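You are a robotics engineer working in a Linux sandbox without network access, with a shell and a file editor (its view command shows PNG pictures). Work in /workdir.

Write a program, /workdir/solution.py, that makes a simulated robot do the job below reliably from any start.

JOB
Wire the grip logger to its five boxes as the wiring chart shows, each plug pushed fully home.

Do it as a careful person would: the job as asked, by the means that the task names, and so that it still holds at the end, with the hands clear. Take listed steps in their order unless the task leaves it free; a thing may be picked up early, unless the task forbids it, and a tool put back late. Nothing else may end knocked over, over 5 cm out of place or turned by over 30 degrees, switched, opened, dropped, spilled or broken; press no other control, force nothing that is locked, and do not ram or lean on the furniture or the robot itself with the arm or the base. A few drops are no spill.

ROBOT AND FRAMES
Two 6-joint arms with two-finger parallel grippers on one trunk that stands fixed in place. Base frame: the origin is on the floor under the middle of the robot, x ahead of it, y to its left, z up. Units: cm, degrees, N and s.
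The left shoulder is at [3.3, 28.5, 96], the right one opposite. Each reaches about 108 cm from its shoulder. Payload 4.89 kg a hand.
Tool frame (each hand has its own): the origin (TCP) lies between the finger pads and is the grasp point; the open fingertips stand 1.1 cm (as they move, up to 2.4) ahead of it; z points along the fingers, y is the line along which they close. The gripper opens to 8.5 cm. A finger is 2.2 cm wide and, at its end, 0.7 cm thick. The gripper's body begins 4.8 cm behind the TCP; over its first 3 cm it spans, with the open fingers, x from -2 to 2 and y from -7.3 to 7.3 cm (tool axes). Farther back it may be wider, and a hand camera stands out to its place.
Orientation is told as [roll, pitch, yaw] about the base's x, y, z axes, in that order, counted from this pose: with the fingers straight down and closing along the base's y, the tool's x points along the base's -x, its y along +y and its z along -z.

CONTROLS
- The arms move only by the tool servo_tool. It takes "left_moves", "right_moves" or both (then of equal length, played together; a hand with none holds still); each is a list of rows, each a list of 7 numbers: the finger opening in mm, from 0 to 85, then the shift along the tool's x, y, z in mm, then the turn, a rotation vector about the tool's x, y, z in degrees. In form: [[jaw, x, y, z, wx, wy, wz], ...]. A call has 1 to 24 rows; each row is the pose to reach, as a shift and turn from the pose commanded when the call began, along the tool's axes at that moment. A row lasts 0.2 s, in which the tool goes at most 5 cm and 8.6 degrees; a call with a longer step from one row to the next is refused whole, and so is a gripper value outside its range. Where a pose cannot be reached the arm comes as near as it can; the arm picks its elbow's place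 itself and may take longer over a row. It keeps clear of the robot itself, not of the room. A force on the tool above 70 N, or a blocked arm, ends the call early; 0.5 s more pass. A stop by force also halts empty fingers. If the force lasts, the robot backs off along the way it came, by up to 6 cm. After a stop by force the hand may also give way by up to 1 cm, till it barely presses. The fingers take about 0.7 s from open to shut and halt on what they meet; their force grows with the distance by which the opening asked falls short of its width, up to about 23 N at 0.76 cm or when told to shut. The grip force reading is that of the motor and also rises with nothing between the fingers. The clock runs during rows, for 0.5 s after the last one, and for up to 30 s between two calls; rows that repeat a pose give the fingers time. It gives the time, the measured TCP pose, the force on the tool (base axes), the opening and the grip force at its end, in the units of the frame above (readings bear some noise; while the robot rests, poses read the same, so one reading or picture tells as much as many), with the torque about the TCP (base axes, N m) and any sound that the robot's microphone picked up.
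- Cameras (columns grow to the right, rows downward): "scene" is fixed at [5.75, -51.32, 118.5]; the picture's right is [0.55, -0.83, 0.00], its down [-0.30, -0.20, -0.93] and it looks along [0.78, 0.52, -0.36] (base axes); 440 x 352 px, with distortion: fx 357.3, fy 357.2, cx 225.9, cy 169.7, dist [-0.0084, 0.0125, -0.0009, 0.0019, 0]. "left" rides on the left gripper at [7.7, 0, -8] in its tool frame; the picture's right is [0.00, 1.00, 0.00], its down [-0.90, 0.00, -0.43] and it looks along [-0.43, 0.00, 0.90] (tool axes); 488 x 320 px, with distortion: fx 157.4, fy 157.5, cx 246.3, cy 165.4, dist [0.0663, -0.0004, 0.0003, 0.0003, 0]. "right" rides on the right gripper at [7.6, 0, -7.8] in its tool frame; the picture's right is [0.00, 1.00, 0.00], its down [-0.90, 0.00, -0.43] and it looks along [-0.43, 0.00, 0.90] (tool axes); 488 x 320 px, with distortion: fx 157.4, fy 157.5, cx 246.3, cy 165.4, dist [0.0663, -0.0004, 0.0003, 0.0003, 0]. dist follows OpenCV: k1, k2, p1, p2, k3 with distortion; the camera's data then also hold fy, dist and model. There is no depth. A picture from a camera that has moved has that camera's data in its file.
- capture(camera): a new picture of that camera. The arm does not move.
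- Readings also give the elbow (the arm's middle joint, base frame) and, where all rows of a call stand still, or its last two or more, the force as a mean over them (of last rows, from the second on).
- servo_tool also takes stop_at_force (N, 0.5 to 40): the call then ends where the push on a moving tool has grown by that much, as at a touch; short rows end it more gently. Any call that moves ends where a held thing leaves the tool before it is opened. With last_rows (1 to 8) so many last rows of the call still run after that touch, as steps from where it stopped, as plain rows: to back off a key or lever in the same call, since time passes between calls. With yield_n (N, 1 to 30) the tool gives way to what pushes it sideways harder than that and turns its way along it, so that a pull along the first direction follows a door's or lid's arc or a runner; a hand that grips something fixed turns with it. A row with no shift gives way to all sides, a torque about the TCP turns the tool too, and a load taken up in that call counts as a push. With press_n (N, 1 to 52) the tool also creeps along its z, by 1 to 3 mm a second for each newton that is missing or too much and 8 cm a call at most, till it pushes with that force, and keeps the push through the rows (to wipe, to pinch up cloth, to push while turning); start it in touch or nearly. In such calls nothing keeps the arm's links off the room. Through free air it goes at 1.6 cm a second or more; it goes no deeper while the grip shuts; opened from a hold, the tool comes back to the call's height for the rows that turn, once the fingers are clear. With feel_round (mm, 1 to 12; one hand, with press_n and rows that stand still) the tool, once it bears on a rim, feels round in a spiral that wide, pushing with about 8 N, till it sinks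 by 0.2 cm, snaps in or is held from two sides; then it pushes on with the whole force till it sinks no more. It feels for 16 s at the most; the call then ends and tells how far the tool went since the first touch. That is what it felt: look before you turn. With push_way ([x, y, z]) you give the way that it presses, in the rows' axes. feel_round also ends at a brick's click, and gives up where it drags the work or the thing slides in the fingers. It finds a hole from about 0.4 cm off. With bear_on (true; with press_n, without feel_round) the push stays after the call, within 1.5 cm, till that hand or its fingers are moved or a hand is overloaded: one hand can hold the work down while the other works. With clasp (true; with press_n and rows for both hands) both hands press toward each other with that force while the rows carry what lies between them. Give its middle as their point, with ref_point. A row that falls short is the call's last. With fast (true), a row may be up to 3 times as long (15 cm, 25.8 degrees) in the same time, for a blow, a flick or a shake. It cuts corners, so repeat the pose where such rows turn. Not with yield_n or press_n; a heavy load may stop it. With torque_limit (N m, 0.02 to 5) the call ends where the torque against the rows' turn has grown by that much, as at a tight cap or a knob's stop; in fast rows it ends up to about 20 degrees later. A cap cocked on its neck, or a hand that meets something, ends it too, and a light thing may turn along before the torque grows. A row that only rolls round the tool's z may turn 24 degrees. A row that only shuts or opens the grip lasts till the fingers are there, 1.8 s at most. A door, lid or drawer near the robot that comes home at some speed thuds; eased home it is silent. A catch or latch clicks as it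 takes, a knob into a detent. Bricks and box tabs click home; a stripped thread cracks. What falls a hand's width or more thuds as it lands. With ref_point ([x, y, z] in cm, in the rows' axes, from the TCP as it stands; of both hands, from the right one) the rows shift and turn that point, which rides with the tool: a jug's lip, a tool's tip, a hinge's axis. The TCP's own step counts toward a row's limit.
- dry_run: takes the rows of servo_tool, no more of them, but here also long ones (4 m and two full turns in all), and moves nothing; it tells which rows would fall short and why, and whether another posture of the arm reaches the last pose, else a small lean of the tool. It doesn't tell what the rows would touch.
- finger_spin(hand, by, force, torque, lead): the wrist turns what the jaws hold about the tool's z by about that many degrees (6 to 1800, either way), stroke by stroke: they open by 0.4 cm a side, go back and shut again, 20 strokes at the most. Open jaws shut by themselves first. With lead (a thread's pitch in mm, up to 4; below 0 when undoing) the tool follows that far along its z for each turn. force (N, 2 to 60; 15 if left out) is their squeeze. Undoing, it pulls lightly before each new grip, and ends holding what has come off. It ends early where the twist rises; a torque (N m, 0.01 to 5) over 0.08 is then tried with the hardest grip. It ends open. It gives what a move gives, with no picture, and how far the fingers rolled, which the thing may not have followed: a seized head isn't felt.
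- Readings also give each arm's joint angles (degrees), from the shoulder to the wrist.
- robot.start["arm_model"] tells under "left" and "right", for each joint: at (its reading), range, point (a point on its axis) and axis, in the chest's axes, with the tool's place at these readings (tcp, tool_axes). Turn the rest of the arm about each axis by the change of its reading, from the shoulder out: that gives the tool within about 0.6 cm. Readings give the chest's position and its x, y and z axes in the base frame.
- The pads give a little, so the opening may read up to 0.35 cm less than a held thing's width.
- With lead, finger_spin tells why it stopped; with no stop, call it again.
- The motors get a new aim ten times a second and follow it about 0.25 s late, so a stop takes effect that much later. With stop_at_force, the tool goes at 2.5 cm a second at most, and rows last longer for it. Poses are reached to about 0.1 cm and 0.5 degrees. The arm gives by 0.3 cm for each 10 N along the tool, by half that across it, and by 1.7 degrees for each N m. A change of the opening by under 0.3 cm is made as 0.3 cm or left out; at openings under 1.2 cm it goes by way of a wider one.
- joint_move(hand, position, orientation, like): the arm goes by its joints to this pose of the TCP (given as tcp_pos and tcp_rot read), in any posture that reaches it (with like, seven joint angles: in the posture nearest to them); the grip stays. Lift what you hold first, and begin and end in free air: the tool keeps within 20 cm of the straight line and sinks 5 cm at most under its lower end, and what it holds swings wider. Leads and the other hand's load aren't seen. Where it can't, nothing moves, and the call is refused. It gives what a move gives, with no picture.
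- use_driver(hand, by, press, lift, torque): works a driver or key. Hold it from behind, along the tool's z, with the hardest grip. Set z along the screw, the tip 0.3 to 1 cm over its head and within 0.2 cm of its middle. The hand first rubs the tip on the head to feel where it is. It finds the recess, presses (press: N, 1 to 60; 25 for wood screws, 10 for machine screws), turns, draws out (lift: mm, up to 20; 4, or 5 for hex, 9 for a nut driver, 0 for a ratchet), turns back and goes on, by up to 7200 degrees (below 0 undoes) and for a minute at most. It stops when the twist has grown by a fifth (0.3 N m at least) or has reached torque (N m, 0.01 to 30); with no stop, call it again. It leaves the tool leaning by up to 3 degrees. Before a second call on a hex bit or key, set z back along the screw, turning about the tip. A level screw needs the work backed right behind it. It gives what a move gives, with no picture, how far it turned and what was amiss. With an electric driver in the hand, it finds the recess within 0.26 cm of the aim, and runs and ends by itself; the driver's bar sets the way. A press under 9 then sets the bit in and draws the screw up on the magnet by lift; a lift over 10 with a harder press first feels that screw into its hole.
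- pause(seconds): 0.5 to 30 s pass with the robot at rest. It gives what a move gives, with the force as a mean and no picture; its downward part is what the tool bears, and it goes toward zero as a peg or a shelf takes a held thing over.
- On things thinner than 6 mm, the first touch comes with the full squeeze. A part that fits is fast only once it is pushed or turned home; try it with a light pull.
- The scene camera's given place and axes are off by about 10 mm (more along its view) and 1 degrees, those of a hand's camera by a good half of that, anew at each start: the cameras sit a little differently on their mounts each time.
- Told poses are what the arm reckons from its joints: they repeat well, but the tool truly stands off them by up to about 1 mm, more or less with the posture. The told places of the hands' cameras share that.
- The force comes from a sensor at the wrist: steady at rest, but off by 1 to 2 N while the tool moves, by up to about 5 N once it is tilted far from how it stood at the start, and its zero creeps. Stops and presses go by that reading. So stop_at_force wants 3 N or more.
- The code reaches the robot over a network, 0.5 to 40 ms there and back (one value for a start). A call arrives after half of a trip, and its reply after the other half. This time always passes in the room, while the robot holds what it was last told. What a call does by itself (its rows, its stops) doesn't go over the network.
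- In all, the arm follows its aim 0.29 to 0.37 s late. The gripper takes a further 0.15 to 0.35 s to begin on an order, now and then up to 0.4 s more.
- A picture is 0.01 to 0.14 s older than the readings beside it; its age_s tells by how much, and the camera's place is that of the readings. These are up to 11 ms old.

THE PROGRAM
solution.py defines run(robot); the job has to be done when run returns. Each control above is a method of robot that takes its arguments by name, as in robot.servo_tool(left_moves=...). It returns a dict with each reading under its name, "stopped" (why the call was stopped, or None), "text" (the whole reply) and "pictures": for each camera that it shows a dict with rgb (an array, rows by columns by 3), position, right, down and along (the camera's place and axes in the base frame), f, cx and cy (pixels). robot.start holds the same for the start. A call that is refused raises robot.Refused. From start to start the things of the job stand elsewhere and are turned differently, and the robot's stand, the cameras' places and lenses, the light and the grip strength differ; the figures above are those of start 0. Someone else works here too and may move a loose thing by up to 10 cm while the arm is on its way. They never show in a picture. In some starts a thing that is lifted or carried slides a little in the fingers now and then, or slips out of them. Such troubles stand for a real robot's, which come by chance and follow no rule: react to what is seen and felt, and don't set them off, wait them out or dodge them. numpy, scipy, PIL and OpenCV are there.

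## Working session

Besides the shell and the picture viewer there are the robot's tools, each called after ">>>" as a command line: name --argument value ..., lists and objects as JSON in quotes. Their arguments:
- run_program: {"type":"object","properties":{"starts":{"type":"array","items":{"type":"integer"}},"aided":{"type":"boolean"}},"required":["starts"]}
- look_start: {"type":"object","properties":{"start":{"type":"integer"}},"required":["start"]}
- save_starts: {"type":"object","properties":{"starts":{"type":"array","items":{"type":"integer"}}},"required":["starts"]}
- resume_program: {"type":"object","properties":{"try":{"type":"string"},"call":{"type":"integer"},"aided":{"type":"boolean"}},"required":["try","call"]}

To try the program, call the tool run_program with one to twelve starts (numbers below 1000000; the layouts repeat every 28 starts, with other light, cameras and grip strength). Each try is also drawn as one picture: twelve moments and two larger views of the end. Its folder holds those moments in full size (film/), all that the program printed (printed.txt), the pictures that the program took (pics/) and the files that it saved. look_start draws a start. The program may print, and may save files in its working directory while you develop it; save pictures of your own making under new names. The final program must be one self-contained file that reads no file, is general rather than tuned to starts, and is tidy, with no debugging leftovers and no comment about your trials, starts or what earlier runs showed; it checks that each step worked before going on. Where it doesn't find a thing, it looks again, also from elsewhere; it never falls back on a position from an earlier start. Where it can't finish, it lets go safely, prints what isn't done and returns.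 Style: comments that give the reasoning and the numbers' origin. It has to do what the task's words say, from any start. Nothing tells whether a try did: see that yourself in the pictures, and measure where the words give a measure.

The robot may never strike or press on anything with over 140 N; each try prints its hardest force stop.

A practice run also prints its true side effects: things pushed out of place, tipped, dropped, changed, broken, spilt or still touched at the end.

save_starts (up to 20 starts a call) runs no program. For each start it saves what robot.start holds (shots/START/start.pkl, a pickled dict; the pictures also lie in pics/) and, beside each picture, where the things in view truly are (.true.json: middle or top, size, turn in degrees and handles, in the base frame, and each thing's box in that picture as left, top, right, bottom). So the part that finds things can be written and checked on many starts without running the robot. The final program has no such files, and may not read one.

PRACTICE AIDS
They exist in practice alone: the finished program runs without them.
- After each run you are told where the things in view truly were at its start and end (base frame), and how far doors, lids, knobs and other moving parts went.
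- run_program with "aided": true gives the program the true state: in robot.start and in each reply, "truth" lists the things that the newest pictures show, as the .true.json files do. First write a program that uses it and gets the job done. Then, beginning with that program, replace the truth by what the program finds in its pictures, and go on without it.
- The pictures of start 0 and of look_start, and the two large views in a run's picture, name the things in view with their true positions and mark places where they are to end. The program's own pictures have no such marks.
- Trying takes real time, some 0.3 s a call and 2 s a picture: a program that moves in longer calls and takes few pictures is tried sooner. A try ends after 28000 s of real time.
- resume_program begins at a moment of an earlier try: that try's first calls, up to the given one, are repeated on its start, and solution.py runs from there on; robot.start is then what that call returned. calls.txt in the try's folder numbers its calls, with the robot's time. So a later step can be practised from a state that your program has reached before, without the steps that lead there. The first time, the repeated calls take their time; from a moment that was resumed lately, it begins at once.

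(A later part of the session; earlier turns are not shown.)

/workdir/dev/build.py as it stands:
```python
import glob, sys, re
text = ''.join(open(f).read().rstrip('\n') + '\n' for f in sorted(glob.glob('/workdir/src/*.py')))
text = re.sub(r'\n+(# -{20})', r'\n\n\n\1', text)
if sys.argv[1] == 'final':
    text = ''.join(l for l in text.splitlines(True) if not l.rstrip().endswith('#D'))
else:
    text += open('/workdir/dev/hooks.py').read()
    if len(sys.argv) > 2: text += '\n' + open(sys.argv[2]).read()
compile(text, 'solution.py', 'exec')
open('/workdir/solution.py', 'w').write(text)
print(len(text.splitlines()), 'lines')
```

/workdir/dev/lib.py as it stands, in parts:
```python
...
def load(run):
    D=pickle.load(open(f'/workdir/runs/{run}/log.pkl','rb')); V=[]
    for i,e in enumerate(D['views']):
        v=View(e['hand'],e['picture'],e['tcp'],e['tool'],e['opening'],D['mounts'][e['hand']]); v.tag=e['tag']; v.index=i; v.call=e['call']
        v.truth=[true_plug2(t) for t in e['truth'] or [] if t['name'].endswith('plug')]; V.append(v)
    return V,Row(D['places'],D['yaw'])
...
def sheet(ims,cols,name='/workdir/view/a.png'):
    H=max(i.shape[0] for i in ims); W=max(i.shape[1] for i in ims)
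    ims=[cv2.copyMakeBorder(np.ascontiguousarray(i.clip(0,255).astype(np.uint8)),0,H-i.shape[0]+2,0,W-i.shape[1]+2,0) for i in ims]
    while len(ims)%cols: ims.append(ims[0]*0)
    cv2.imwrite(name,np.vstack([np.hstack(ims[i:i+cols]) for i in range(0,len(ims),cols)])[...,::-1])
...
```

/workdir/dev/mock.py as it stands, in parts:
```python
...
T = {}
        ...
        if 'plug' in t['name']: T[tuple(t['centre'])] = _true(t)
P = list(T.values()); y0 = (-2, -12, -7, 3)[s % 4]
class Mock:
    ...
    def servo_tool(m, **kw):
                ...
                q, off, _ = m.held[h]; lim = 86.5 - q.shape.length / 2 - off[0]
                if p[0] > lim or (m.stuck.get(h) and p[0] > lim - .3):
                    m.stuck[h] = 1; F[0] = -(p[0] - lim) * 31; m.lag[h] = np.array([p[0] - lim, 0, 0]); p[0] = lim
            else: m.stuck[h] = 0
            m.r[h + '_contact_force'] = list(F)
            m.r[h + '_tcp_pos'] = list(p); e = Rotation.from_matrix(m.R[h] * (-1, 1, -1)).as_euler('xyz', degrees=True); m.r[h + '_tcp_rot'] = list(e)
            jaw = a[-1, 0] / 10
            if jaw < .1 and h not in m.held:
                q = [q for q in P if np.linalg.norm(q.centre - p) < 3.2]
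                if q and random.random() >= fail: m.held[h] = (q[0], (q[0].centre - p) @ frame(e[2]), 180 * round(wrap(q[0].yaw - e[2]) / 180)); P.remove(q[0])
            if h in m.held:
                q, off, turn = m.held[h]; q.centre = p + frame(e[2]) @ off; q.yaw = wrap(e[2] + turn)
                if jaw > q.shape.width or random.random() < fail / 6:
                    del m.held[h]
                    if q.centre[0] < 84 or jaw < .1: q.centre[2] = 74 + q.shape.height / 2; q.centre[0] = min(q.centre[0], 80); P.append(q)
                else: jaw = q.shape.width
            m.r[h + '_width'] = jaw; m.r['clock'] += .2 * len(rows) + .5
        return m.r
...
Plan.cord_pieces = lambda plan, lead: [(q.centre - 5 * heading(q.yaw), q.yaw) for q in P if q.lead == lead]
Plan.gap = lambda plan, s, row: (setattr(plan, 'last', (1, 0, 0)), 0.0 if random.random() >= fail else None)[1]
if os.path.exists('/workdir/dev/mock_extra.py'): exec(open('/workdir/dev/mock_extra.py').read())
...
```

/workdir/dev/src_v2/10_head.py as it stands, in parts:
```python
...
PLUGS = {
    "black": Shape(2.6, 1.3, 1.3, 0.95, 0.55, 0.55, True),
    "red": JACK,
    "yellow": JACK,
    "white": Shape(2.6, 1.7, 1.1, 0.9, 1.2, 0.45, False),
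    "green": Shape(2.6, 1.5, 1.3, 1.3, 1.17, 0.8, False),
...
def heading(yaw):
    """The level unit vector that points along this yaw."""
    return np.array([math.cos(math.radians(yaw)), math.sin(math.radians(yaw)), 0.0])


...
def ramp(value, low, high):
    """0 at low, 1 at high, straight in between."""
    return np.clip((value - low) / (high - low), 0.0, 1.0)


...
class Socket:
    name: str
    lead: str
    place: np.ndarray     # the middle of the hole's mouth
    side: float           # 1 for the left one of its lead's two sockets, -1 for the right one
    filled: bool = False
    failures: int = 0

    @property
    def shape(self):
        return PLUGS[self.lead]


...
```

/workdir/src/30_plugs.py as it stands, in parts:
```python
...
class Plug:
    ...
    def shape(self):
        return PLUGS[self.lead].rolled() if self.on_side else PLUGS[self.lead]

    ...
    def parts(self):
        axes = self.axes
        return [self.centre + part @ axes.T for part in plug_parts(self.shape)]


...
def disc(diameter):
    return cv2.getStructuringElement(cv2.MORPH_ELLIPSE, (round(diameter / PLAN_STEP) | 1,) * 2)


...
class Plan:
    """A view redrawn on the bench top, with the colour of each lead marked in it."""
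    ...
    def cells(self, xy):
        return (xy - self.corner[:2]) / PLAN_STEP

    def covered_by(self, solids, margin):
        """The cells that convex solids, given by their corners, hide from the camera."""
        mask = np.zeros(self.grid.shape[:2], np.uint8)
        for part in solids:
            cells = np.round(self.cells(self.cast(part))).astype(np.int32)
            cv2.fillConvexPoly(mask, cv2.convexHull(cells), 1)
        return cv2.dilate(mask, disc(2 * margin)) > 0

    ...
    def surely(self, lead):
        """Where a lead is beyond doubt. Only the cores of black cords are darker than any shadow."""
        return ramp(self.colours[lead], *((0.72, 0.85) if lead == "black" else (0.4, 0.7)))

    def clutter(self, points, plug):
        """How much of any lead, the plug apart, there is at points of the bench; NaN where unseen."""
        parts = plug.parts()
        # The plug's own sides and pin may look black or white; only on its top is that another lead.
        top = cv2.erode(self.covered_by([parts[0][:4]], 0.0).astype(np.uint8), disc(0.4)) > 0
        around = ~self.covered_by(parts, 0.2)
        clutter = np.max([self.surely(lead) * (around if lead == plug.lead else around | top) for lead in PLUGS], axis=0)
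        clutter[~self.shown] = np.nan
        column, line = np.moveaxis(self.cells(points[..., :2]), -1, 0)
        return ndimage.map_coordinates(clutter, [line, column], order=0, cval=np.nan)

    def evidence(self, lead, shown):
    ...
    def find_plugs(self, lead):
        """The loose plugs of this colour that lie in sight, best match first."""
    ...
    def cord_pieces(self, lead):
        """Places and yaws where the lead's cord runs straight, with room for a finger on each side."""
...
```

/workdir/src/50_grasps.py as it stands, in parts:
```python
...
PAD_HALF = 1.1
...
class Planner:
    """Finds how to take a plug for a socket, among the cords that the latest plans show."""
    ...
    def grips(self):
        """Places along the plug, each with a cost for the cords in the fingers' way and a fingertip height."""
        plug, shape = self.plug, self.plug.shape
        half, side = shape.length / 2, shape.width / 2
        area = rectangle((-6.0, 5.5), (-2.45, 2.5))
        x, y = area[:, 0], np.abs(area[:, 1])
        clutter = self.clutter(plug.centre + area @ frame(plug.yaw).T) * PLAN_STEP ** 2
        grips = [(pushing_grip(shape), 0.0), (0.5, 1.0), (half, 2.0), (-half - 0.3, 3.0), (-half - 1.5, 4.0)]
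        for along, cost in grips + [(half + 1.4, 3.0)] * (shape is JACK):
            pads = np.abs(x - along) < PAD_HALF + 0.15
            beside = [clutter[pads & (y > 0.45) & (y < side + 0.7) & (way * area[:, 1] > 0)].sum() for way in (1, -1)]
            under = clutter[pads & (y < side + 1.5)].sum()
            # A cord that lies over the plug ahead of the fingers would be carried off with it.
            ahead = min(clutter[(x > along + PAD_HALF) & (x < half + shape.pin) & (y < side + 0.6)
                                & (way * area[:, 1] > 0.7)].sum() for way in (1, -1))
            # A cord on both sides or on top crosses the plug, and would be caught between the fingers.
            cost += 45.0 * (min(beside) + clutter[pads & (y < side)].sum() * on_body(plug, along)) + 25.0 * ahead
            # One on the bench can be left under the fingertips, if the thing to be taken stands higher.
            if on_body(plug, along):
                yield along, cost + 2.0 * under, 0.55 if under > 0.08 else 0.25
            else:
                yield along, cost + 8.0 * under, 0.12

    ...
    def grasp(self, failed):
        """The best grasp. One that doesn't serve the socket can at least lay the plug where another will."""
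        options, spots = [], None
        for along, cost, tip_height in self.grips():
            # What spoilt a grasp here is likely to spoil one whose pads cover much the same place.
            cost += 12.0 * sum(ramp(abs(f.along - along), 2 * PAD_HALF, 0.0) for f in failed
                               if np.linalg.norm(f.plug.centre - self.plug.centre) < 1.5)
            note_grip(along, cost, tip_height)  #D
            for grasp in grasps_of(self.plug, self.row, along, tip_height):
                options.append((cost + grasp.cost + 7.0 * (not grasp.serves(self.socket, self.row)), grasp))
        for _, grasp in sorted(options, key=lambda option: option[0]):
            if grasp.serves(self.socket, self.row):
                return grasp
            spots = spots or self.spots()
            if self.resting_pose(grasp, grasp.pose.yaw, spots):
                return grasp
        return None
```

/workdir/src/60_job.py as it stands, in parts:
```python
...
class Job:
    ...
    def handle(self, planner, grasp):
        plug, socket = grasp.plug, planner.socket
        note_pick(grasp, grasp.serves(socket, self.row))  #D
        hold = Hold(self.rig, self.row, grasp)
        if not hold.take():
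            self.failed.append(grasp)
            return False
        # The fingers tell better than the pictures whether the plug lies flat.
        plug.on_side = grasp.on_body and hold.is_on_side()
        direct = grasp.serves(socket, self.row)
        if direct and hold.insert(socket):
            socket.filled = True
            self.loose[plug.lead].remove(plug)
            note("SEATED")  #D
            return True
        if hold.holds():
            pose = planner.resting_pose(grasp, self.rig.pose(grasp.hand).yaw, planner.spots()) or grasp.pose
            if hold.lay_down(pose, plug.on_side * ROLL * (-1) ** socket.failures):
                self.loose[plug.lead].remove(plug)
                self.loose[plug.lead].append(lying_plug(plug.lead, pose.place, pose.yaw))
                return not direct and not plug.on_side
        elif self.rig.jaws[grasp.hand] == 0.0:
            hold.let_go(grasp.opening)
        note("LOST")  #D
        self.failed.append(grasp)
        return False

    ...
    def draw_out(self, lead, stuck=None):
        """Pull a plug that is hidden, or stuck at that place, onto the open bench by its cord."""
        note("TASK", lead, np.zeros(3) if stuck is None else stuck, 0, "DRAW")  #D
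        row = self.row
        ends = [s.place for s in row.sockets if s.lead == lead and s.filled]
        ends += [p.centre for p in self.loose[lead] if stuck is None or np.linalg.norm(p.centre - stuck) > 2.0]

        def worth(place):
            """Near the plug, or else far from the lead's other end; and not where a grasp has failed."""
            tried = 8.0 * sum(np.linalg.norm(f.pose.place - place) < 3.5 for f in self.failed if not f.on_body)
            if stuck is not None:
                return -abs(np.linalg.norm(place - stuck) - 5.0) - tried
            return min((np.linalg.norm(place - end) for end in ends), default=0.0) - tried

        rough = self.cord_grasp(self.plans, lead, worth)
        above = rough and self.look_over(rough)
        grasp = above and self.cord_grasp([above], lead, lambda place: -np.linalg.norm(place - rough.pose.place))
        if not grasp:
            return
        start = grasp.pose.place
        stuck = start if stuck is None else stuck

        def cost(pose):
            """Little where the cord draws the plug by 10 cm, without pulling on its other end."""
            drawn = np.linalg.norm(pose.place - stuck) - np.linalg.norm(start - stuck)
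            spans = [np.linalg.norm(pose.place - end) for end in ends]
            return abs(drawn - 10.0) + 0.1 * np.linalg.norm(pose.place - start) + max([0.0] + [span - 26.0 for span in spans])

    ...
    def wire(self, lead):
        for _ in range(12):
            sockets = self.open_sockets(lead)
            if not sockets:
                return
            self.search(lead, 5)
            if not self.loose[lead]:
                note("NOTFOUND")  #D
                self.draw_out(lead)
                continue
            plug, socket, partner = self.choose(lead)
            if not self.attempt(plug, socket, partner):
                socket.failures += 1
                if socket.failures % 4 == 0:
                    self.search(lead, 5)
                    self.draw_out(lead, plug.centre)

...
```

```bash
cd /workdir; python3 - <<'E'
s=open('dev/mock.py').read()
s=s.replace("q = [q for q in P if np.linalg.norm(q.centre - p) < 3.2]","q = [q for q in P + S if np.linalg.norm(q.centre - p) < 3.9]")
s=s.replace("; P.remove(q[0])","; (P if q[0] in P else S).remove(q[0])")
s=s.replace("P.append(q)\n","P.append(q)\n                    else: S.append(q)\n")
s=s.replace("P = list(T.values());","S = []; P = list(T.values());")
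s=s.replace("if jaw > q.shape.width or random","if jaw > q.shape.width or random")
open('dev/mock.py','w').write(s)
s=open('src/60_job.py').read()
def rep(a,b):
    global s
    assert s.count(a)==1,(s.count(a),a); s=s.replace(a,b)
rep('''onto the open bench by its cord."""''','''onto the open bench by its cord. True if it was tried."""''')
rep('''        if not grasp:
            return
''','''        if not grasp:
            return False
''')
rep('''                self.failed.append(grasp)

    def wire''','''                self.failed.append(grasp)
        return goal is not None

    def wire''')
rep('''                self.draw_out(lead)
                continue
''','''                if self.draw_out(lead):
                    continue
                return
''')
open('src/60_job.py','w').write(s)
E
export OMP_NUM_THREADS=1 OPENBLAS_NUM_THREADS=1; python3 dev/build.py dev && time timeout 250 python3 dev/mock.py 5; cp /tmp/mock/dev.txt runs/mock/ && python3 dev/story.py mock | cut -c1-200 | head -30;  timeout 280 python3 dev/mock.py 3 0.15; cp /tmp/mock/dev.txt runs/mock/ && python3 dev/story.py mock | cut -c1-160 | head -50
```

```text
1609 lines
All ten plugs are home.
clock 547.000000000001 calls 459 views 120
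== mock
26 c23 g(84,-27) -149 NETWORK: v16 R 31 t24 a1.3 B w1.5 lay(75,-34,31)
44 c40 g(77,-33) -149 NETWORK: v22 R -149 a-0.6 D w1.5 b P0.0/24 -4N P0.0/24 P-0.03/24 OK
79 c70 g(79,-17) -150 NET: v28 R 30 a-0.6 B w1.5 lay(75,-21,-40)
98 c87 g(74,-20) 140 NET: v34 R 140 a-0.6 D w1.5 b P0.0/24 -4N P0.0/24 P-0.03/24 OK
133 c117 y(76,-9) 167 RIGHT F: v40 L -13 a-0.4 B w1.5 lay(75,-15,40)
155 c134 y(74,-15) -140 RIGHT F: v46 R -140 a-0.4 D w1.5 b P0.0/24 -4N P0.0/24 P-0.03/24 OK
197 c166 y(79,2) 167 CH B: <n2 m0.99 p0 l0.0> v52 R 167 a-0.4 D w1.5 b P0.0/24 -4N P0.0/24 P-0.03/24 OK
234 c196 w(79,-41) -136 VIDEO: v57 R 44 a-0.6 B w1.7 lay(77,-32,-40)
254 c213 w(77,-32) 140 VIDEO: v63 R 140 t0 a-0.6 D w1.7 b P0.0/24 -4N P0.0/24 P-0.03/24 OK
289 c243 w(80,-49) -162 CAMERA: v69 R 18 a0.5 B w1.7 lay(76,-46,18)
305 c260 w(77,-46) -162 CAMERA: v75 R -162 a-0.6 D w1.7 b P0.0/24 -4N P0.0/24 P-0.03/24 OK
344 c290 b(76,6) -172 POWER: v81 L -172 a-0.6 D w1.3 b P0.0/24 -4N P0.0/24 P-0.03/24 OK
381 c321 b(75,18) -172 SUPPLY: v87 L 8 a-0.6 B w1.3 lay(75,20,-40)
399 c338 b(74,21) 140 SUPPLY: v93 L 140 a-0.6 D w1.3 b P0.0/24 -4N P0.0/24 P-0.03/24 OK
433 c368 r(80,24) -156 CH A: v99 L -156 t12 a-0.4 D w1.5 b P0.0/24 -4N P0.0/24 P-0.03/24 OK
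472 c400 r(75,35) -156 LEFT F: v105 L 24 a-0.4 B w1.5 lay(77,20,-180)
498 c419 r(77,20) 0 LEFT F: v111 L 0 a-0.4 D w1.5 b P0.0/24 -4N P0.0/24 P-0.03/24 OK
  gaps SUY:1.00/0.00/None LER:1.00/0.00/None POR:1.00/0.00/None CHA:1.00/0.00/None CHB:1.00/0.00/None VIO:1.00/0.00/None NET:1.00/0.00/None RIR:1.00/0.00/None CAA:1.00/0.00/None NEK:1.00/0.00/None
Not done: yellow lead in CH B, white lead in VIDEO, green lead in NET, yellow lead in RIGHT FINGER
clock 1111.9000000000037 calls 889 views 235
== mock
26 c23 g(71,-20) 151 NETWORK: v16 R -29 a-0.6 B w1.5 lay(72,-26,40)
44 c40 g(72,-26) -140 NETWORK: v22 R -140 a-0.6 D w1.5 b P0.0/24 -4N P0.0/24 FELL LOST
77 c68 g(77,-10) 151 NET: v28 R 151 a-0.6 D w1.5 b P0.0/24 -4N P0.0/24 P-0.03/24 OK
113 c98 g(80,-36) 0 NETWORK: <n3 m0.98 p6 l0.0> v34 R 0 t12 a-0.6 D w1.5 b P0.23/24 -4N P0.23/24 P0.2/24 OK
142 c127 y(82,-4) -167 RIGHT F: v40 R 13 a2.9 B w1.5
153 c141 y(80,-4) -167 RIGHT F: v45 R 13 a-0.4 B w1.5 lay(77,-10,40)
171 c158 y(80,7) -167 CH B: <n3 m0.99 p-12 l0.0> v57 L 13 a-0.4 B w1.5 lay(77,7,-40)
221 c189 y(77,7) 140 CH B: v63 L 140 a-0.4 D w1.5 b P0.0/24 -4N P0.0/24 FELL LOST
276 c227 y(77,-10) -140 RIGHT F: v73 R -140 a-0.4 D w1.5 b P0.0/24 -4N P0.0/24 FELL LOST NOTFOUND
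326 c265 y(0,0) 0 DRAW:
330 c267 w(66,-26) -159 VIDEO: <n3 m0.99 p-12 l0.0> v84 R 21 t18 a-0.6 B w1.7 lay(67,-20,-40)
348 c284 w(67,-21) 140 VIDEO: <n3 m0.98 p-12 l0.0> v90 R 140 t-6 a-0.6 D w1.7 LOST
370 c300 w(80,-4) 23 VIDEO: <n3 m0.98 p6 l0.0> v95 R 23 t12 a-0.6 D w1.7 b P0.24/24 -4N P0.24/24 P0.21/24 OK
398 c328 w(70,-37) -159 CAMERA: <n3 m0.98 p-12 l0.0> v101 R -159 t-6 a-0.6 D w1.7 b P-0.47/24 -4N P-0.47/24 P-0.03/24 OK
438 c359 b(72,16) 176 SUPPLY: v107 L -4 a-0.6 B w1.3 lay(72,22,-40)
456 c376 b(72,22) 140 SUPPLY: <n3 m0.98 p-12 l0.0> v113 L 140 t-6 a-0.6 D w1.3 b P-0.45/24 -4N P-0.45/24 P-0.03/24 OK
492 c407 b(71,5) 174 POWER: <n3 m0.98 p-12 l0.0> v119 L -186 t-6 a-0.6 D w1.3 b P-0.45/24 -4N P-0.45/24 FELL LOST
527 c437 b(80,12) 0 POWER: <n3 m0.98 p6 l0.0> v125 L 0 t12 a-0.6 D w1.3 b P0.23/24 -4N P0.23/24 P0.2/24 OK
555 c465 r(75,33) 178 CH A: v131 L -2 a-0.4 B w1.5 lay(75,27,40)
573 c482 r(74,27) -140 CH A: <n3 m0.99 p6 l0.0> v137 L -140 t12 a-0.4 D w0.0
590 c496 r(74,27) -140 CH A: v142 L -140 a2.9 {12 8 4 7 4 3} w1.5
608 c510 r(74,27) -140 CH A: v147 L -140 a-3.0 {12 8 8 7 4 15} w1.5
626 c524 r(75,44) 178 LEFT F: v152 L 178 a-0.4 D w1.5 b P0.0/24 -4N P0.0/24 FELL LOST
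663 c555 r(74,27) -140 LEFT F: <n3 m0.80 p6 l0.0> v158 L 40 t0 a1.5 B {12 8 8 13 16 15} w0.0
676 c569 r(80,22) 0 CH A: <n3 m0.99 p-12 l0.0> v163 L 0 t-6 a-0.4 D w1.5 b P-0.43/24 -4N P-0.43/24 P-0.03/24 OK
710 c602 r(74,27) -140 LEFT F: <n3 m0.76 p-12 l0.0> v169 L 40 t18 a-1.8 B {14 15 20 13 16 19} w1.5 lay(76,29,-40)
729 c619 r(75,29) 140 LEFT F: v175 L 140 a-0.4 D w1.5 b P0.0/24 -4N P0.0/24 P-0.03/24 OK
  gaps SUY:1.00/0.00/None LER:1.00/0.00/None POR:1.00/0.00/None CHA:1.00/0.00/None VIO:1.00/0.00/None NET:1.00/0.00/None CAA:1.00/0.00/None NEK:1.00/0.00/None
777 c657 r(86,22) 0 AGAIN LEFT F: w1.5 P0.0/24 -4N P0.0/24 P-0.03/24 NOTFOUND
821 c683 y(0,0) 0 DRAW:
  gaps SUY:1.00/0.00/None LER:1.00/0.00/None POR:1.00/0.00/None CHA:1.00/0.00/None VIO:1.00/0.00/None NET:1.00/0.00/None CAA:1.00/0.00/None NEK:1.00/0.00/None
834 c691 b(86,34) 0 AGAIN SUPPLY: w1.3 P0.0/24 0N
849 c701 b(86,12) 0 AGAIN POWER: w1.3 P0.0/24 -4N P0.0/24 P-0.03/24
866 c717 r(86,7) 0 AGAIN CH A: w1.5 P0.0/24 -4N P0.0/24 P-0.03/24
882 c733 g(86,-6) 0 AGAIN NET: w1.5 P0.0/24 -4N P0.0/24 FELL
901 c747 w(86,-26) 0 AGAIN CAMERA: w1.7 P0.0/24 -4N P0.0/24 P-0.03/24
918 c763 g(86,-36) 0 AGAIN NETWORK: w1.5 P0.0/24 -4N P0.0/24 P-0.03/24 NOTFOUND
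953 c789 g(0,0) 0 DRAW: NOTFOUND
976 c799 y(0,0) 0 DRAW:
977 c801 b(80,34) 0 SUPPLY: <n3 m0.98 p-12 l0.0> v211 L 0 t-6 a-0.6 D w1.3 b P-0.45/24 -4N P-0.45/24 P-0.03/24 OK
  gaps SUY:1.00/0.00/None LER:1.00/0.00/None POR:1.00/0.00/None CHA:1.00/0.00/None VIO:1.00/0.00/None CAA:1.00/0.00/None NEK:1.00/0.00/None NOTFOUND
1036 c847 g(0,0) 0 DRAW: NOTFOUND
1059 c857 y(0,0) 0 DRAW:
  gaps SUY:1.00/0.00/None LER:1.00/0.00/None POR:1.00/0.00/None CHA:1.00/0.00/None VIO:1.00/0.00/None CAA:1.00/0.00/None NEK:1.00/0.00/None
1072 c865 b(86,12) 0 AGAIN POWER: w1.3 P0.0/24 -4N P0.0/24 P-0.03/24
1093 c881 w(86,-1) 0 AGAIN VIDEO: w0.0
real	0m52.606s
user	0m49.495s
sys	0m3.547s
```

```bash
cd /workdir; export OMP_NUM_THREADS=1 OPENBLAS_NUM_THREADS=1; cat > dev/t7.py <<'E'
exec(open('/workdir/dev/lib.py').read())
V,row=load('011_start5'); ims=[]
for i,lead in ((83,'red'),(150,'white'),(163,'black')):
    v=V[i]
    for s in row.sockets: s.filled=any(q.lead==s.lead and np.linalg.norm(q.centre-s.place)<2.6 and q.centre[2]>77 for q in v.truth)
    P=Plan(v,row); F=P.find_plugs(lead); t=time.time(); C=P.cord_pieces(lead); print(len(C),time.time()-t)
    print([(round(a,1),round(c),h) for a,c,h in Planner(row,[P],F[0],row.sockets[3],None).grips()])
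    im=np.ascontiguousarray((P.tint*130*(.4+.6*P.shown[...,None])).clip(0,255).astype(np.uint8))
    for p,y in C:
        a,b=[tuple(P.cells((p+k*heading(y+90))[:2]).astype(int).tolist()) for k in (-1,1)]; cv2.line(im,a,b,(0,255,255),1,cv2.LINE_AA)
    ims.append(im.transpose(1,0,2)[::-1,::-1][:280,100:580])
sheet(ims,3)
E
python3 dev/t7.py
```

```text
9 1.5280632972717285
[(-0.4, 0, 0.25), (0.5, 1, 0.25), (1.5, 2, 0.25), (-1.8, 3, 0.25), (-3.0, 6, 0.12), (2.9, 3, 0.12)]
12 1.6306483745574951
[(-0.6, 4, 0.55), (0.5, 8, 0.55), (1.3, 10, 0.55), (-1.6, 12, 0.55), (-2.8, 18, 0.12)]
5 1.5509610176086426
[(-0.6, 0, 0.25), (0.5, 1, 0.25), (1.3, 2, 0.25), (-1.6, 3, 0.25), (-2.8, 5, 0.12)]
```

View /workdir/view/a.png

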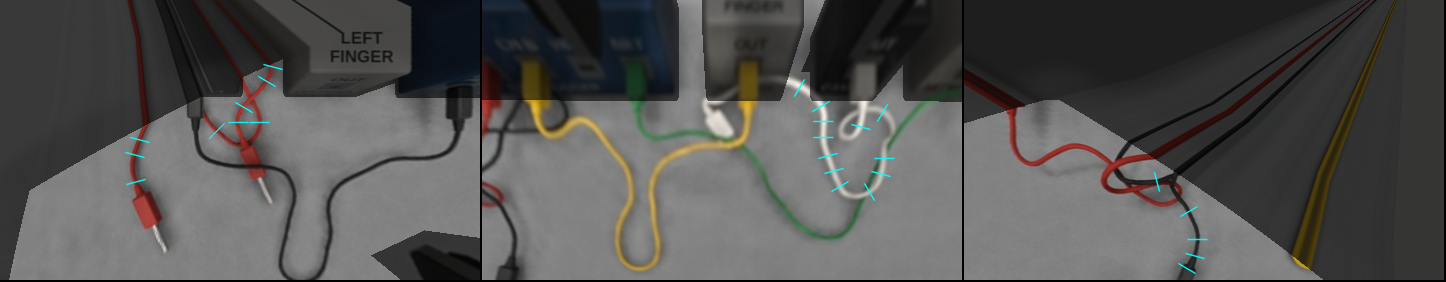

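```bash
cd /workdir; export OMP_NUM_THREADS=1 OPENBLAS_NUM_THREADS=1; sed -i 's/F\[0\]/F[-1]/; s/,(150,.white.),(163,.black.))/,(86,"red"))/' dev/t7.py; python3 dev/t7.py; python3 dev/build.py dev
```

```text
9 2.0927810668945312
[(-0.4, 9, 0.55), (0.5, 19, 0.55), (1.5, 9, 0.55), (-1.8, 27, 0.55), (-3.0, 36, 0.12), (2.9, 4, 0.12)]
7 1.6421895027160645
[(-0.4, 3, 0.55), (0.5, 15, 0.55), (1.5, 18, 0.55), (-1.8, 30, 0.55), (-3.0, 41, 0.12), (2.9, 10, 0.12)]
1609 lines
```

```bash
cd /workdir; export OMP_NUM_THREADS=1 OPENBLAS_NUM_THREADS=1; cat > dev/ed.py <<'E'
def edit(p):
    global s,path
    if globals().get('path'): open(path,'w').write(s)
    path=p
    if p: s=open(p).read()
def rep(a,b):
    global s
    assert s.count(a)==1,(s.count(a),a); s=s.replace(a,b)
def between(a,b,new):
    global s
    i=s.index(a); j=s.index(b,i) if b else len(s); s=s[:i]+new+s[j:]
E
python3 - <<'E'
exec(open('dev/ed.py').read())
edit('src/30_plugs.py')
between("        parts = plug.parts()\n        # The plug's own","        clutter[~self.shown] = np.nan",'''        parts = plug.parts()
        clutter = np.max([self.surely(lead) for lead in PLUGS], axis=0) * ~self.covered_by(parts, 0.2)
        # Where the plug's top lacks its colour, a cord lies over it. Sheen alone does that to a black one.
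        top = cv2.erode(self.covered_by([parts[0][:4]], 0.0).astype(np.uint8), disc(0.6)) > 0
        if plug.lead == "black":
            clutter[top] = np.max([self.surely(lead)[top] for lead in PLUGS if lead != "black"], axis=0)
        else:
            clutter[top] = ramp(self.colours[plug.lead][top], 0.55, 0.3)
''')
edit('src/50_grasps.py')
between("            # A cord that lies over the plug ahead","            # One on the bench",'''            # A cord on both sides or on top crosses the plug. Between the fingers it would be caught,
            # and ahead of them it would be carried off.
            before = (x > along + PAD_HALF) & (x < half + shape.pin) & (y < side + 0.6)
            ahead = min(clutter[before & (way * area[:, 1] > 0.7)].sum() for way in (1, -1))
            on_top = clutter[(x > along - PAD_HALF - 0.3) & (np.abs(x) < half) & (y < side - 0.2)].sum()
            cost += 45.0 * (min(beside) + on_top) + 25.0 * ahead
''')
edit(None)
E
python3 dev/t7.py; python3 dev/build.py dev; timeout 200 python3 dev/mock.py 2
```

```text
9 1.648676872253418
[(-0.4, 19, 0.55), (0.5, 29, 0.55), (1.5, 18, 0.55), (-1.8, 38, 0.55), (-3.0, 51, 0.12), (2.9, 4, 0.12)]
7 1.7394030094146729
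[(-0.4, 20, 0.55), (0.5, 23, 0.55), (1.5, 27, 0.55), (-1.8, 41, 0.55), (-3.0, 60, 0.12), (2.9, 10, 0.12)]
1613 lines
```

```bash
cd /workdir; cp /tmp/mock/dev.txt runs/mock/ && python3 dev/story.py mock | cut -c1-160 | head -24; ps aux --sort=-%cpu | head -4
```

```text
== mock
26 c23 g(74,-30) 156 NETWORK: v16 R -24 a1.3 B {101^ 84^ 46^ 102^ 99} w1.5 lay(73,-37,40)
45 c40 g(74,-36) -140 NETWORK: v22 R -140 a1.3 {99^ 92^ 54^ 100^ 99} w1.7
63 c54 g(79,-20) 156 NET: v27 R 156 a1.3 {97^ 93^ 56^ 98^ 98} w1.5 lay(76,-14,156)
86 c71 g(77,-14) 156 NET: v33 R 156 a1.3 {101^ 94^ 59^ 101^ 101} w1.5 lay(76,-8,156)
109 c88 g(74,-36) -140 NETWORK: v39 R -140 a1.3 {100^ 99^ 66^ 100^ 99} w1.5 lay(69,-37,-140)
131 c105 g(70,-36) -140 NETWORK: v45 R -140 a1.3 {99^ 92^ 54^ 100^ 99} w1.5 lay(72,-40,-115)
154 c122 g(72,-39) -115 NETWORK: v51 R -115 a1.3 {99^ 91^ 57^ 100^ 99} w1.5 lay(67,-40,-115)
175 c139 g(77,-8) 156 NET: v57 R 156 a1.3 {101^ 94^ 59^ 101^ 101} w1.5 lay(71,-11,156)
198 c156 g(72,-11) 156 NET: v63 R 156 a1.3 {101^ 94^ 59^ 101^ 101} w1.5 lay(66,-14,156)
221 c173 g(67,-14) 156 NET: v69 R 156 a1.3 {101^ 94^ 59^ 101^ 101} w1.5 lay(66,-8,156)
245 c190 g(67,-39) -115 NETWORK: v75 R -115 a1.3 {99^ 91^ 57^ 100^ 99} w1.5 lay(72,-40,-90)
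266 c207 g(72,-39) -90 NETWORK: v81 R -90 a1.3 {82^ 76^ 47^ 83^ 83} w1.5 lay(77,-40,-90)
286 c224 y(71,-14) 174 RIGHT F: v87 R -6 a2.9 B {119^ 90^ 43^ 118^ 117 3} w1.5
297 c238 y(72,-3) 174 CH B: v92 L -186 a2.9 {124^ 104^ 55^ 123^ 120 3} w1.5
324 c254 y(71,-14) 174 RIGHT F: v97 R -6 a2.9 B {116^ 88^ 46^ 116^ 114 15} w1.5
341 c268 y(72,-3) 174 CH B: v102 L -186 a2.9 {124^ 103^ 59^ 122^ 120 15} w1.5
368 c284 y(71,-14) 174 RIGHT F: v107 R -6 a2.9 B {116^ 88^ 50^ 116^ 114 27} w1.5
385 c298 y(72,-3) 174 CH B: v112 L -186 a2.9 {124^ 103^ 64^ 122^ 120 27} w1.5
412 c314 y(71,-14) 174 RIGHT F: v117 R -6 a2.9 B {116^ 88^ 54^ 116^ 114 39} w1.5
429 c328 y(71,-14) 0 DRAW: v120 R -6 a-3.0 B {116^ 88^ 54^ 116^ 114 39} w0.0
439 c339 y(72,-3) 174 CH B: v125 L -186 a2.9 {124^ 103^ 68^ 122^ 120 39} w1.5
465 c355 y(72,-3) 0 DRAW: v128 L -6 a-3.0 B {124^ 103^ 68^ 122^ 120 39} w0.0
474 c366 y(71,-14) 174 RIGHT F: v133 R -6 a2.9 B {116^ 88^ 59^ 116^ 114 51} w1.5
USER       PID %CPU %MEM    VSZ   RSS TTY      STAT START   TIME COMMAND
root        51  0.4  0.0      0     0 ?        S    00:52   1:24 [kswapd0]
root      3586  0.3  0.0      0     0 ?        I    05:38   0:01 [kdamond.0]
```

```bash
cd /workdir; export OMP_NUM_THREADS=1 OPENBLAS_NUM_THREADS=1; python3 - <<'E'
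exec(open('dev/ed.py').read())
edit('src/10_head.py')
rep("    failures: int = 0\n","    failures: int = 0     # attempts to fill it that came to nothing\n    shifts: int = 0       # times that its plug was only laid elsewhere\n")
edit('src/50_grasps.py')
rep("        options, spots = [], None\n","        options, spots = [], None\n        # Where laying it elsewhere hasn't helped, the cords in the pictures may not be in the way after all.\n        detour = 7.0 + 5.0 * self.socket.shifts ** 2\n")
rep("grasp.cost + 7.0 * (not","grasp.cost + detour * (not")
edit('src/60_job.py')
rep("                return not direct and not plug.on_side\n","                socket.shifts += not direct\n                return not direct and not plug.on_side\n")
rep("            socket.filled = True\n","            socket.filled, socket.shifts = True, 0\n")
edit('dev/mock.py')
rep("Plan.gap =","Plan.clutter = lambda plan, points, plug: np.zeros(points.shape[:-1])\nPlan.gap =")
edit(None)
E
python3 dev/build.py dev; timeout 200 python3 dev/mock.py 2
```

```text
1617 lines
All ten plugs are home.
clock 528.300000000001 calls 442 views 114
```

>>> run_program --starts '[3,5,6,8,9,15,19,20]' --aided true

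```text
start 3: the program ran to its end; ended at 1274 s after 699 calls; force stops 0; side effects: none; picture: runs/012_start3/film.png
truly, at the start (base frame, cm): black lead middle [79.2, 12.8, 74.7]; black plug middle [71.4, 4.6, 74.6], turned 84.0 degrees; black plug middle [72.4, 15.9, 74.7], turned 86.0 degrees; red lead middle [82.6, 35.4, 74.3]; red plug middle [74.0, 32.7, 74.7], turned 88.0 degrees; red plug middle [74.4, 44.1, 74.7], turned 88.0 degrees; yellow lead middle [84.5, 2.4, 76.2]; yellow plug middle [81.6, -4.4, 74.7], turned 103.0 degrees; yellow plug middle [79.0, 6.7, 74.8], turned 103.0 degrees; white lead middle [75.4, -28.7, 74.2]; white plug middle [69.9, -36.9, 74.5], turned 111.0 degrees; white plug middle [65.9, -26.2, 74.5], turned 111.0 degrees; green lead middle [79.9, -15.8, 74.3]; green plug middle [71.2, -19.9, 74.6], turned 61.0 degrees; green plug middle [76.7, -9.9, 74.6], turned 61.0 degrees
truly, at the end (base frame, cm): black lead middle [80.9, 16.4, 76.7]; black plug middle [85.1, 11.7, 77.6], turned -86.0 degrees; black plug middle [85.1, 34.5, 77.6], turned -89.0 degrees; red lead middle [76.0, 14.2, 75.5]; red plug middle [85.9, 7.4, 77.6], turned -90.0 degrees; red plug middle [85.9, 22.5, 77.6], turned -90.0 degrees; yellow lead middle [80.9, -6.0, 77.6]; yellow plug middle [85.9, -15.5, 77.6], turned -91.0 degrees; yellow plug middle [85.8, 3.0, 77.6], turned -91.0 degrees; white lead middle [76.5, -13.6, 75.3]; white plug middle [85.0, -25.5, 77.6], turned -90.0 degrees; white plug middle [85.0, -1.4, 77.6], turned -90.0 degrees; green lead middle [78.4, -20.8, 75.9]; green plug middle [85.2, -35.5, 77.6], turned -90.0 degrees; green plug middle [85.2, -5.9, 77.6], turned -87.0 degrees
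All ten plugs are home.

start 5: the program ran to its end; ended at 896 s after 505 calls; force stops 0; side effects: none; picture: runs/012_start5/film.png
truly, at the start (base frame, cm): black lead middle [81.8, 12.6, 74.2]; black plug middle [76.5, 6.4, 74.6], turned 98.0 degrees; black plug middle [74.9, 17.7, 74.6], turned 98.0 degrees; red lead middle [84.6, 28.1, 74.3]; red plug middle [78.7, 23.9, 74.8], turned 114.0 degrees; red plug middle [74.0, 34.3, 74.7], turned 114.0 degrees; yellow lead middle [82.6, -4.4, 74.3]; yellow plug middle [75.2, -9.2, 74.7], turned 77.0 degrees; yellow plug middle [77.8, 1.9, 74.7], turned 77.0 degrees; white lead middle [82.8, -38.7, 74.4]; white plug middle [80.5, -48.6, 74.5], turned 108.0 degrees; white plug middle [78.8, -41.1, 74.8], turned 134.0 degrees; green lead middle [82.8, -21.1, 74.7]; green plug middle [84.4, -27.3, 74.7], turned 121.0 degrees; green plug middle [78.6, -17.4, 74.6], turned 120.0 degrees
truly, at the end (base frame, cm): black lead middle [77.6, 16.8, 75.6]; black plug middle [85.1, 6.8, 77.6], turned -90.0 degrees; black plug middle [85.0, 29.3, 77.6], turned -86.0 degrees; red lead middle [76.4, 9.1, 75.6]; red plug middle [85.9, 2.4, 77.6], turned -90.0 degrees; red plug middle [85.9, 17.5, 77.6], turned -90.0 degrees; yellow lead middle [76.7, -11.2, 75.9]; yellow plug middle [85.9, -20.5, 77.6], turned -90.0 degrees; yellow plug middle [85.9, -2.0, 77.6], turned -90.0 degrees; white lead middle [75.7, -18.8, 75.8]; white plug middle [85.0, -30.6, 77.6], turned -90.0 degrees; white plug middle [85.0, -6.4, 77.6], turned -90.0 degrees; green lead middle [80.1, -26.8, 76.5]; green plug middle [85.2, -40.4, 77.6], turned -93.0 degrees; green plug middle [85.2, -10.9, 77.6], turned -89.0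 degrees
All ten plugs are home.

start 6: the program ran to its end; ended at 772 s after 435 calls; force stops 0; side effects: none; picture: runs/012_start6/film.png
truly, at the start (base frame, cm): black lead middle [77.3, 7.5, 74.4]; black plug middle [68.2, 4.3, 74.6], turned 68.0 degrees; black plug middle [70.5, 15.6, 74.6], turned 78.0 degrees; red lead middle [82.3, 38.5, 74.3]; red plug middle [75.4, 29.8, 74.7], turned 111.0 degrees; red plug middle [71.3, 40.4, 74.7], turned 111.0 degrees; yellow lead middle [76.3, 5.3, 74.3]; yellow plug middle [66.7, -0.4, 74.7], turned 88.0 degrees; yellow plug middle [67.1, 11.0, 74.7], turned 91.0 degrees; white lead middle [83.0, -38.7, 74.4]; white plug middle [80.3, -43.9, 74.5], turned 81.0 degrees; white plug middle [82.0, -32.7, 74.5], turned 81.0 degrees; green lead middle [81.8, -20.8, 74.3]; green plug middle [79.7, -28.3, 74.6], turned 101.0 degrees; green plug middle [77.5, -17.1, 74.6], turned 101.0 degrees
truly, at the end (base frame, cm): black lead middle [79.7, 11.8, 75.9]; black plug middle [85.0, 6.8, 77.7], turned -90.0 degrees; black plug middle [85.1, 29.4, 77.6], turned -89.0 degrees; red lead middle [75.3, 9.9, 75.7]; red plug middle [85.9, 2.4, 77.6], turned -90.0 degrees; red plug middle [85.9, 17.5, 77.6], turned -90.0 degrees; yellow lead middle [79.1, -5.0, 76.1]; yellow plug middle [85.9, -2.0, 77.6], turned -90.0 degrees; white lead middle [78.6, -16.2, 76.9]; white plug middle [85.0, -30.5, 77.6], turned -90.0 degrees; white plug middle [85.0, -6.4, 77.6], turned -90.0 degrees; green lead middle [79.3, -26.1, 76.9]; green plug middle [85.1, -40.4, 77.7], turned -95.0 degrees; green plug middle [85.2, -10.8, 77.6], turned -90.0 degrees
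All ten plugs are home.

start 8: the program ran to its end; ended at 707 s after 393 calls; force stops 0; side effects: lg black lead a is still touched; picture: runs/012_start8/film.png
truly, at the start (base frame, cm): black lead middle [79.2, 20.8, 74.3]; black plug middle [75.8, 18.1, 75.0], turned 119.0 degrees; black plug middle [69.5, 27.4, 74.6], turned 121.0 degrees; red lead middle [89.0, 40.4, 74.3]; red plug middle [80.5, 33.1, 74.7], turned 100.0 degrees; red plug middle [78.5, 44.4, 74.7], turned 100.0 degrees; yellow lead middle [83.6, -4.3, 74.7]; yellow plug middle [80.2, -10.7, 74.7], turned 93.0 degrees; yellow plug middle [79.5, 0.7, 74.7], turned 94.0 degrees; white lead middle [78.1, -41.9, 74.2]; white plug middle [70.4, -48.1, 74.5], turned 94.0 degrees; white plug middle [69.7, -36.7, 74.5], turned 94.0 degrees; green lead middle [79.1, -19.9, 74.2]; green plug middle [75.1, -26.8, 74.6], turned 123.0 degrees; green plug middle [69.0, -17.2, 74.6], turned 123.0 degrees
truly, at the end (base frame, cm): black lead middle [77.8, 17.5, 76.5]; black plug middle [82.6, 7.7, 81.3], turned -107.0 degrees; black plug middle [69.3, 27.3, 74.6], turned 101.0 degrees; red lead middle [89.0, 40.4, 74.3]; red plug middle [80.5, 33.1, 74.7], turned 100.0 degrees; red plug middle [78.5, 44.4, 74.7], turned 100.0 degrees; yellow lead middle [78.9, -15.0, 76.7]; yellow plug middle [85.9, -20.5, 77.6], turned -90.0 degrees; yellow plug middle [85.9, -2.0, 77.6], turned -90.0 degrees; white lead middle [75.5, -18.6, 75.7]; white plug middle [85.0, -30.5, 77.6], turned -90.0 degrees; white plug middle [85.0, -6.4, 77.6], turned -90.0 degrees; green lead middle [77.1, -25.9, 75.5]; green plug middle [85.2, -40.5, 77.6], turned -90.0 degrees; green plug middle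 [85.2, -10.9, 77.7], turned -87.0 degrees; wiring chart middle [115.6, -12.2, 87.3], turned -89.0 degrees
  if not self.servo(rows, **options):
           ~~~~~~~~~~^^^^^^^^^^^^^^^^^
  File "solution.py", line 785, in servo
    self.reading = self.robot.servo_tool(**moves, **options)
                   ~~~~~~~~~~~~~~~~~~~~~^^^^^^^^^^^^^^^^^^^^
  File "solution.py", line 1590, in call
    r = getattr(s.robot, name)(**kw); _S['n'] = _S.get('n', 0) + 1
           ~~~~~~~~~~~~^^
Refused: row 1 steps farther than a row can; nothing moved

start 9: the program ran to its end; ended at 717 s after 413 calls; force stops 0; side effects: none; picture: runs/012_start9/film.png
truly, at the start (base frame, cm): black lead middle [81.6, 17.9, 74.2]; black plug middle [73.9, 12.6, 74.6], turned 73.0 degrees; black plug middle [77.3, 23.5, 74.6], turned 73.0 degrees; red lead middle [77.7, 36.6, 74.8]; red plug middle [76.3, 30.1, 74.7], turned 95.0 degrees; red plug middle [75.2, 42.6, 74.7], turned -153.0 degrees; yellow lead middle [83.2, 0.7, 74.4]; yellow plug middle [78.4, -3.9, 74.7], turned 85.0 degrees; yellow plug middle [79.3, 7.5, 74.7], turned 85.0 degrees; white lead middle [82.8, -31.8, 74.7]; white plug middle [82.5, -37.1, 74.6], turned 121.0 degrees; white plug middle [76.7, -27.3, 74.5], turned 121.0 degrees; green lead middle [80.1, -15.2, 74.2]; green plug middle [73.7, -22.5, 74.6], turned 103.0 degrees; green plug middle [71.1, -11.4, 74.6], turned 103.0 degrees
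truly, at the end (base frame, cm): black lead middle [77.1, 22.9, 75.7]; black plug middle [85.1, 11.8, 77.6], turned -90.0 degrees; black plug middle [85.0, 34.3, 77.6], turned -86.0 degrees; red lead middle [79.2, 18.6, 76.1]; red plug middle [85.9, 7.4, 77.6], turned -90.0 degrees; red plug middle [85.9, 22.4, 77.6], turned -90.0 degrees; yellow lead middle [77.1, -6.8, 75.6]; yellow plug middle [85.9, -15.5, 77.6], turned -90.0 degrees; yellow plug middle [85.9, 3.0, 77.6], turned -90.0 degrees; white lead middle [79.8, -16.8, 77.1]; white plug middle [85.0, -25.5, 77.5], turned -90.0 degrees; white plug middle [85.0, -1.4, 77.6], turned -90.0 degrees; green lead middle [77.7, -20.6, 75.7]; green plug middle [85.2, -35.5, 77.6], turned -90.0 degrees; green plug middle [85.2, -5.9, 77.6], turned -88.0 degrees
All ten plugs are home.

start 15: the program ran to its end; ended at 2116 s after 1207 calls; force stops 0; side effects: none; picture: runs/012_start15/film.png
truly, at the start (base frame, cm): black lead middle [76.8, 22.4, 74.2]; black plug middle [68.5, 16.9, 74.6], turned 89.0 degrees; black plug middle [68.8, 28.3, 74.6], turned 89.0 degrees; red lead middle [81.3, 36.1, 74.3]; red plug middle [71.1, 35.2, 74.7], turned 58.0 degrees; red plug middle [77.2, 44.9, 74.7], turned 58.0 degrees; yellow lead middle [82.0, -0.1, 74.3]; yellow plug middle [73.2, -5.1, 74.7], turned 70.0 degrees; yellow plug middle [77.1, 5.6, 74.7], turned 70.0 degrees; white lead middle [82.7, -33.6, 75.3]; white plug middle [86.1, -42.9, 74.5], turned 113.0 degrees; white plug middle [81.2, -32.7, 74.8], turned 131.0 degrees; green lead middle [74.0, -17.7, 74.2]; green plug middle [65.5, -22.2, 74.6], turned 82.0 degrees; green plug middle [67.1, -10.9, 74.6], turned 82.0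 degrees
truly, at the end (base frame, cm): black lead middle [76.8, 23.2, 75.3]; black plug middle [85.1, 11.8, 77.6], turned -90.0 degrees; black plug middle [85.1, 34.5, 77.6], turned -90.0 degrees; red lead middle [75.7, 14.8, 75.6]; red plug middle [85.9, 7.4, 77.6], turned -90.0 degrees; red plug middle [85.9, 22.5, 77.6], turned -90.0 degrees; yellow lead middle [77.0, -6.1, 75.5]; yellow plug middle [85.9, -15.5, 77.6], turned -90.0 degrees; yellow plug middle [85.9, 3.0, 77.6], turned -90.0 degrees; white lead middle [74.9, -34.6, 75.0]; white plug middle [83.2, -44.8, 74.5], turned 150.0 degrees; white plug middle [68.3, -29.3, 74.5], turned 92.0 degrees; green lead middle [77.0, -20.7, 75.7]; green plug middle [85.2, -35.5, 77.6], turned -90.0 degrees; green plug middle [85.2, -5.8, 77.6], turned -90.0 degrees
Not done: white lead in VIDEO, white lead in CAMERA

start 19: the program ran to its end; ended at 942 s after 531 calls; force stops 1, the hardest at 70 N; side effects: none; picture: runs/012_start19/film.png
truly, at the start (base frame, cm): black lead middle [78.2, 16.7, 74.2]; black plug middle [73.4, 8.0, 74.6], turned 116.0 degrees; black plug middle [68.4, 18.2, 74.6], turned 116.0 degrees; red lead middle [82.8, 28.9, 75.6]; red plug middle [81.7, 23.1, 74.7], turned 80.0 degrees; red plug middle [78.9, 34.5, 74.9], turned 104.0 degrees; yellow lead middle [80.0, -8.1, 74.3]; yellow plug middle [69.0, -9.1, 74.7], turned 64.0 degrees; yellow plug middle [74.1, 1.1, 74.7], turned 64.0 degrees; white lead middle [74.8, -36.2, 74.2]; white plug middle [67.2, -42.5, 74.5], turned 94.0 degrees; white plug middle [66.4, -31.1, 74.5], turned 94.0 degrees; green lead middle [82.7, -21.1, 74.5]; green plug middle [82.6, -28.0, 74.6], turned 106.0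 degrees; green plug middle [79.5, -17.1, 74.6], turned 106.0 degrees
truly, at the end (base frame, cm): black lead middle [80.7, 17.2, 76.9]; black plug middle [85.1, 6.8, 77.6], turned -90.0 degrees; black plug middle [85.0, 29.4, 77.6], turned -86.0 degrees; red lead middle [79.4, 11.0, 77.0]; red plug middle [85.9, 2.4, 77.6], turned -90.0 degrees; red plug middle [85.9, 17.5, 77.6], turned -90.0 degrees; yellow lead middle [76.7, -11.6, 75.3]; yellow plug middle [85.9, -20.5, 77.6], turned -90.0 degrees; yellow plug middle [85.9, -2.0, 77.6], turned -90.0 degrees; white lead middle [75.5, -18.6, 75.4]; white plug middle [85.1, -30.5, 77.6], turned -90.0 degrees; white plug middle [85.1, -6.4, 77.6], turned -90.0 degrees; green lead middle [80.3, -29.4, 76.0]; green plug middle [85.2, -40.5, 77.5], turned -90.0 degrees; green plug middle [85.2, -10.8, 77.6], turned -90.0 degrees
All ten plugs are home.

start 20: the program ran to its end; ended at 756 s after 439 calls; force stops 0; side effects: none; picture: runs/012_start20/film.png
truly, at the start (base frame, cm): black lead middle [81.8, 23.1, 74.2]; black plug middle [75.4, 18.3, 74.6], turned 88.0 degrees; black plug middle [75.8, 29.7, 74.6], turned 88.0 degrees; red lead middle [78.1, 38.2, 74.3]; red plug middle [67.6, 34.5, 74.7], turned 79.0 degrees; red plug middle [69.8, 45.7, 74.7], turned 79.0 degrees; yellow lead middle [78.3, 6.7, 74.3]; yellow plug middle [69.6, 0.0, 74.7], turned 96.0 degrees; yellow plug middle [68.5, 11.4, 74.7], turned 96.0 degrees; white lead middle [81.7, -28.1, 74.4]; white plug middle [80.4, -38.1, 74.5], turned 121.0 degrees; white plug middle [73.7, -26.4, 74.5], turned 113.0 degrees; green lead middle [81.9, -10.9, 74.5]; green plug middle [82.0, -17.1, 74.6],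 turned 118.0 degrees; green plug middle [76.5, -7.1, 74.6], turned 118.0 degrees
truly, at the end (base frame, cm): black lead middle [77.0, 28.2, 75.4]; black plug middle [85.1, 16.8, 77.6], turned -90.0 degrees; black plug middle [85.1, 39.5, 77.6], turned -90.0 degrees; red lead middle [75.4, 19.8, 75.4]; red plug middle [85.9, 12.4, 77.6], turned -90.0 degrees; red plug middle [85.9, 27.5, 77.6], turned -90.0 degrees; yellow lead middle [76.1, -1.5, 75.3]; yellow plug middle [85.9, -10.5, 77.6], turned -90.0 degrees; yellow plug middle [85.9, 8.0, 77.6], turned -90.0 degrees; white lead middle [76.0, -8.5, 75.7]; white plug middle [85.1, 3.6, 77.6], turned -90.0 degrees; green lead middle [81.1, -18.2, 76.2]; green plug middle [85.2, -30.5, 77.6], turned -90.0 degrees; green plug middle [85.2, -0.8, 77.6], turned -90.0 degrees
All ten plugs are home.
```

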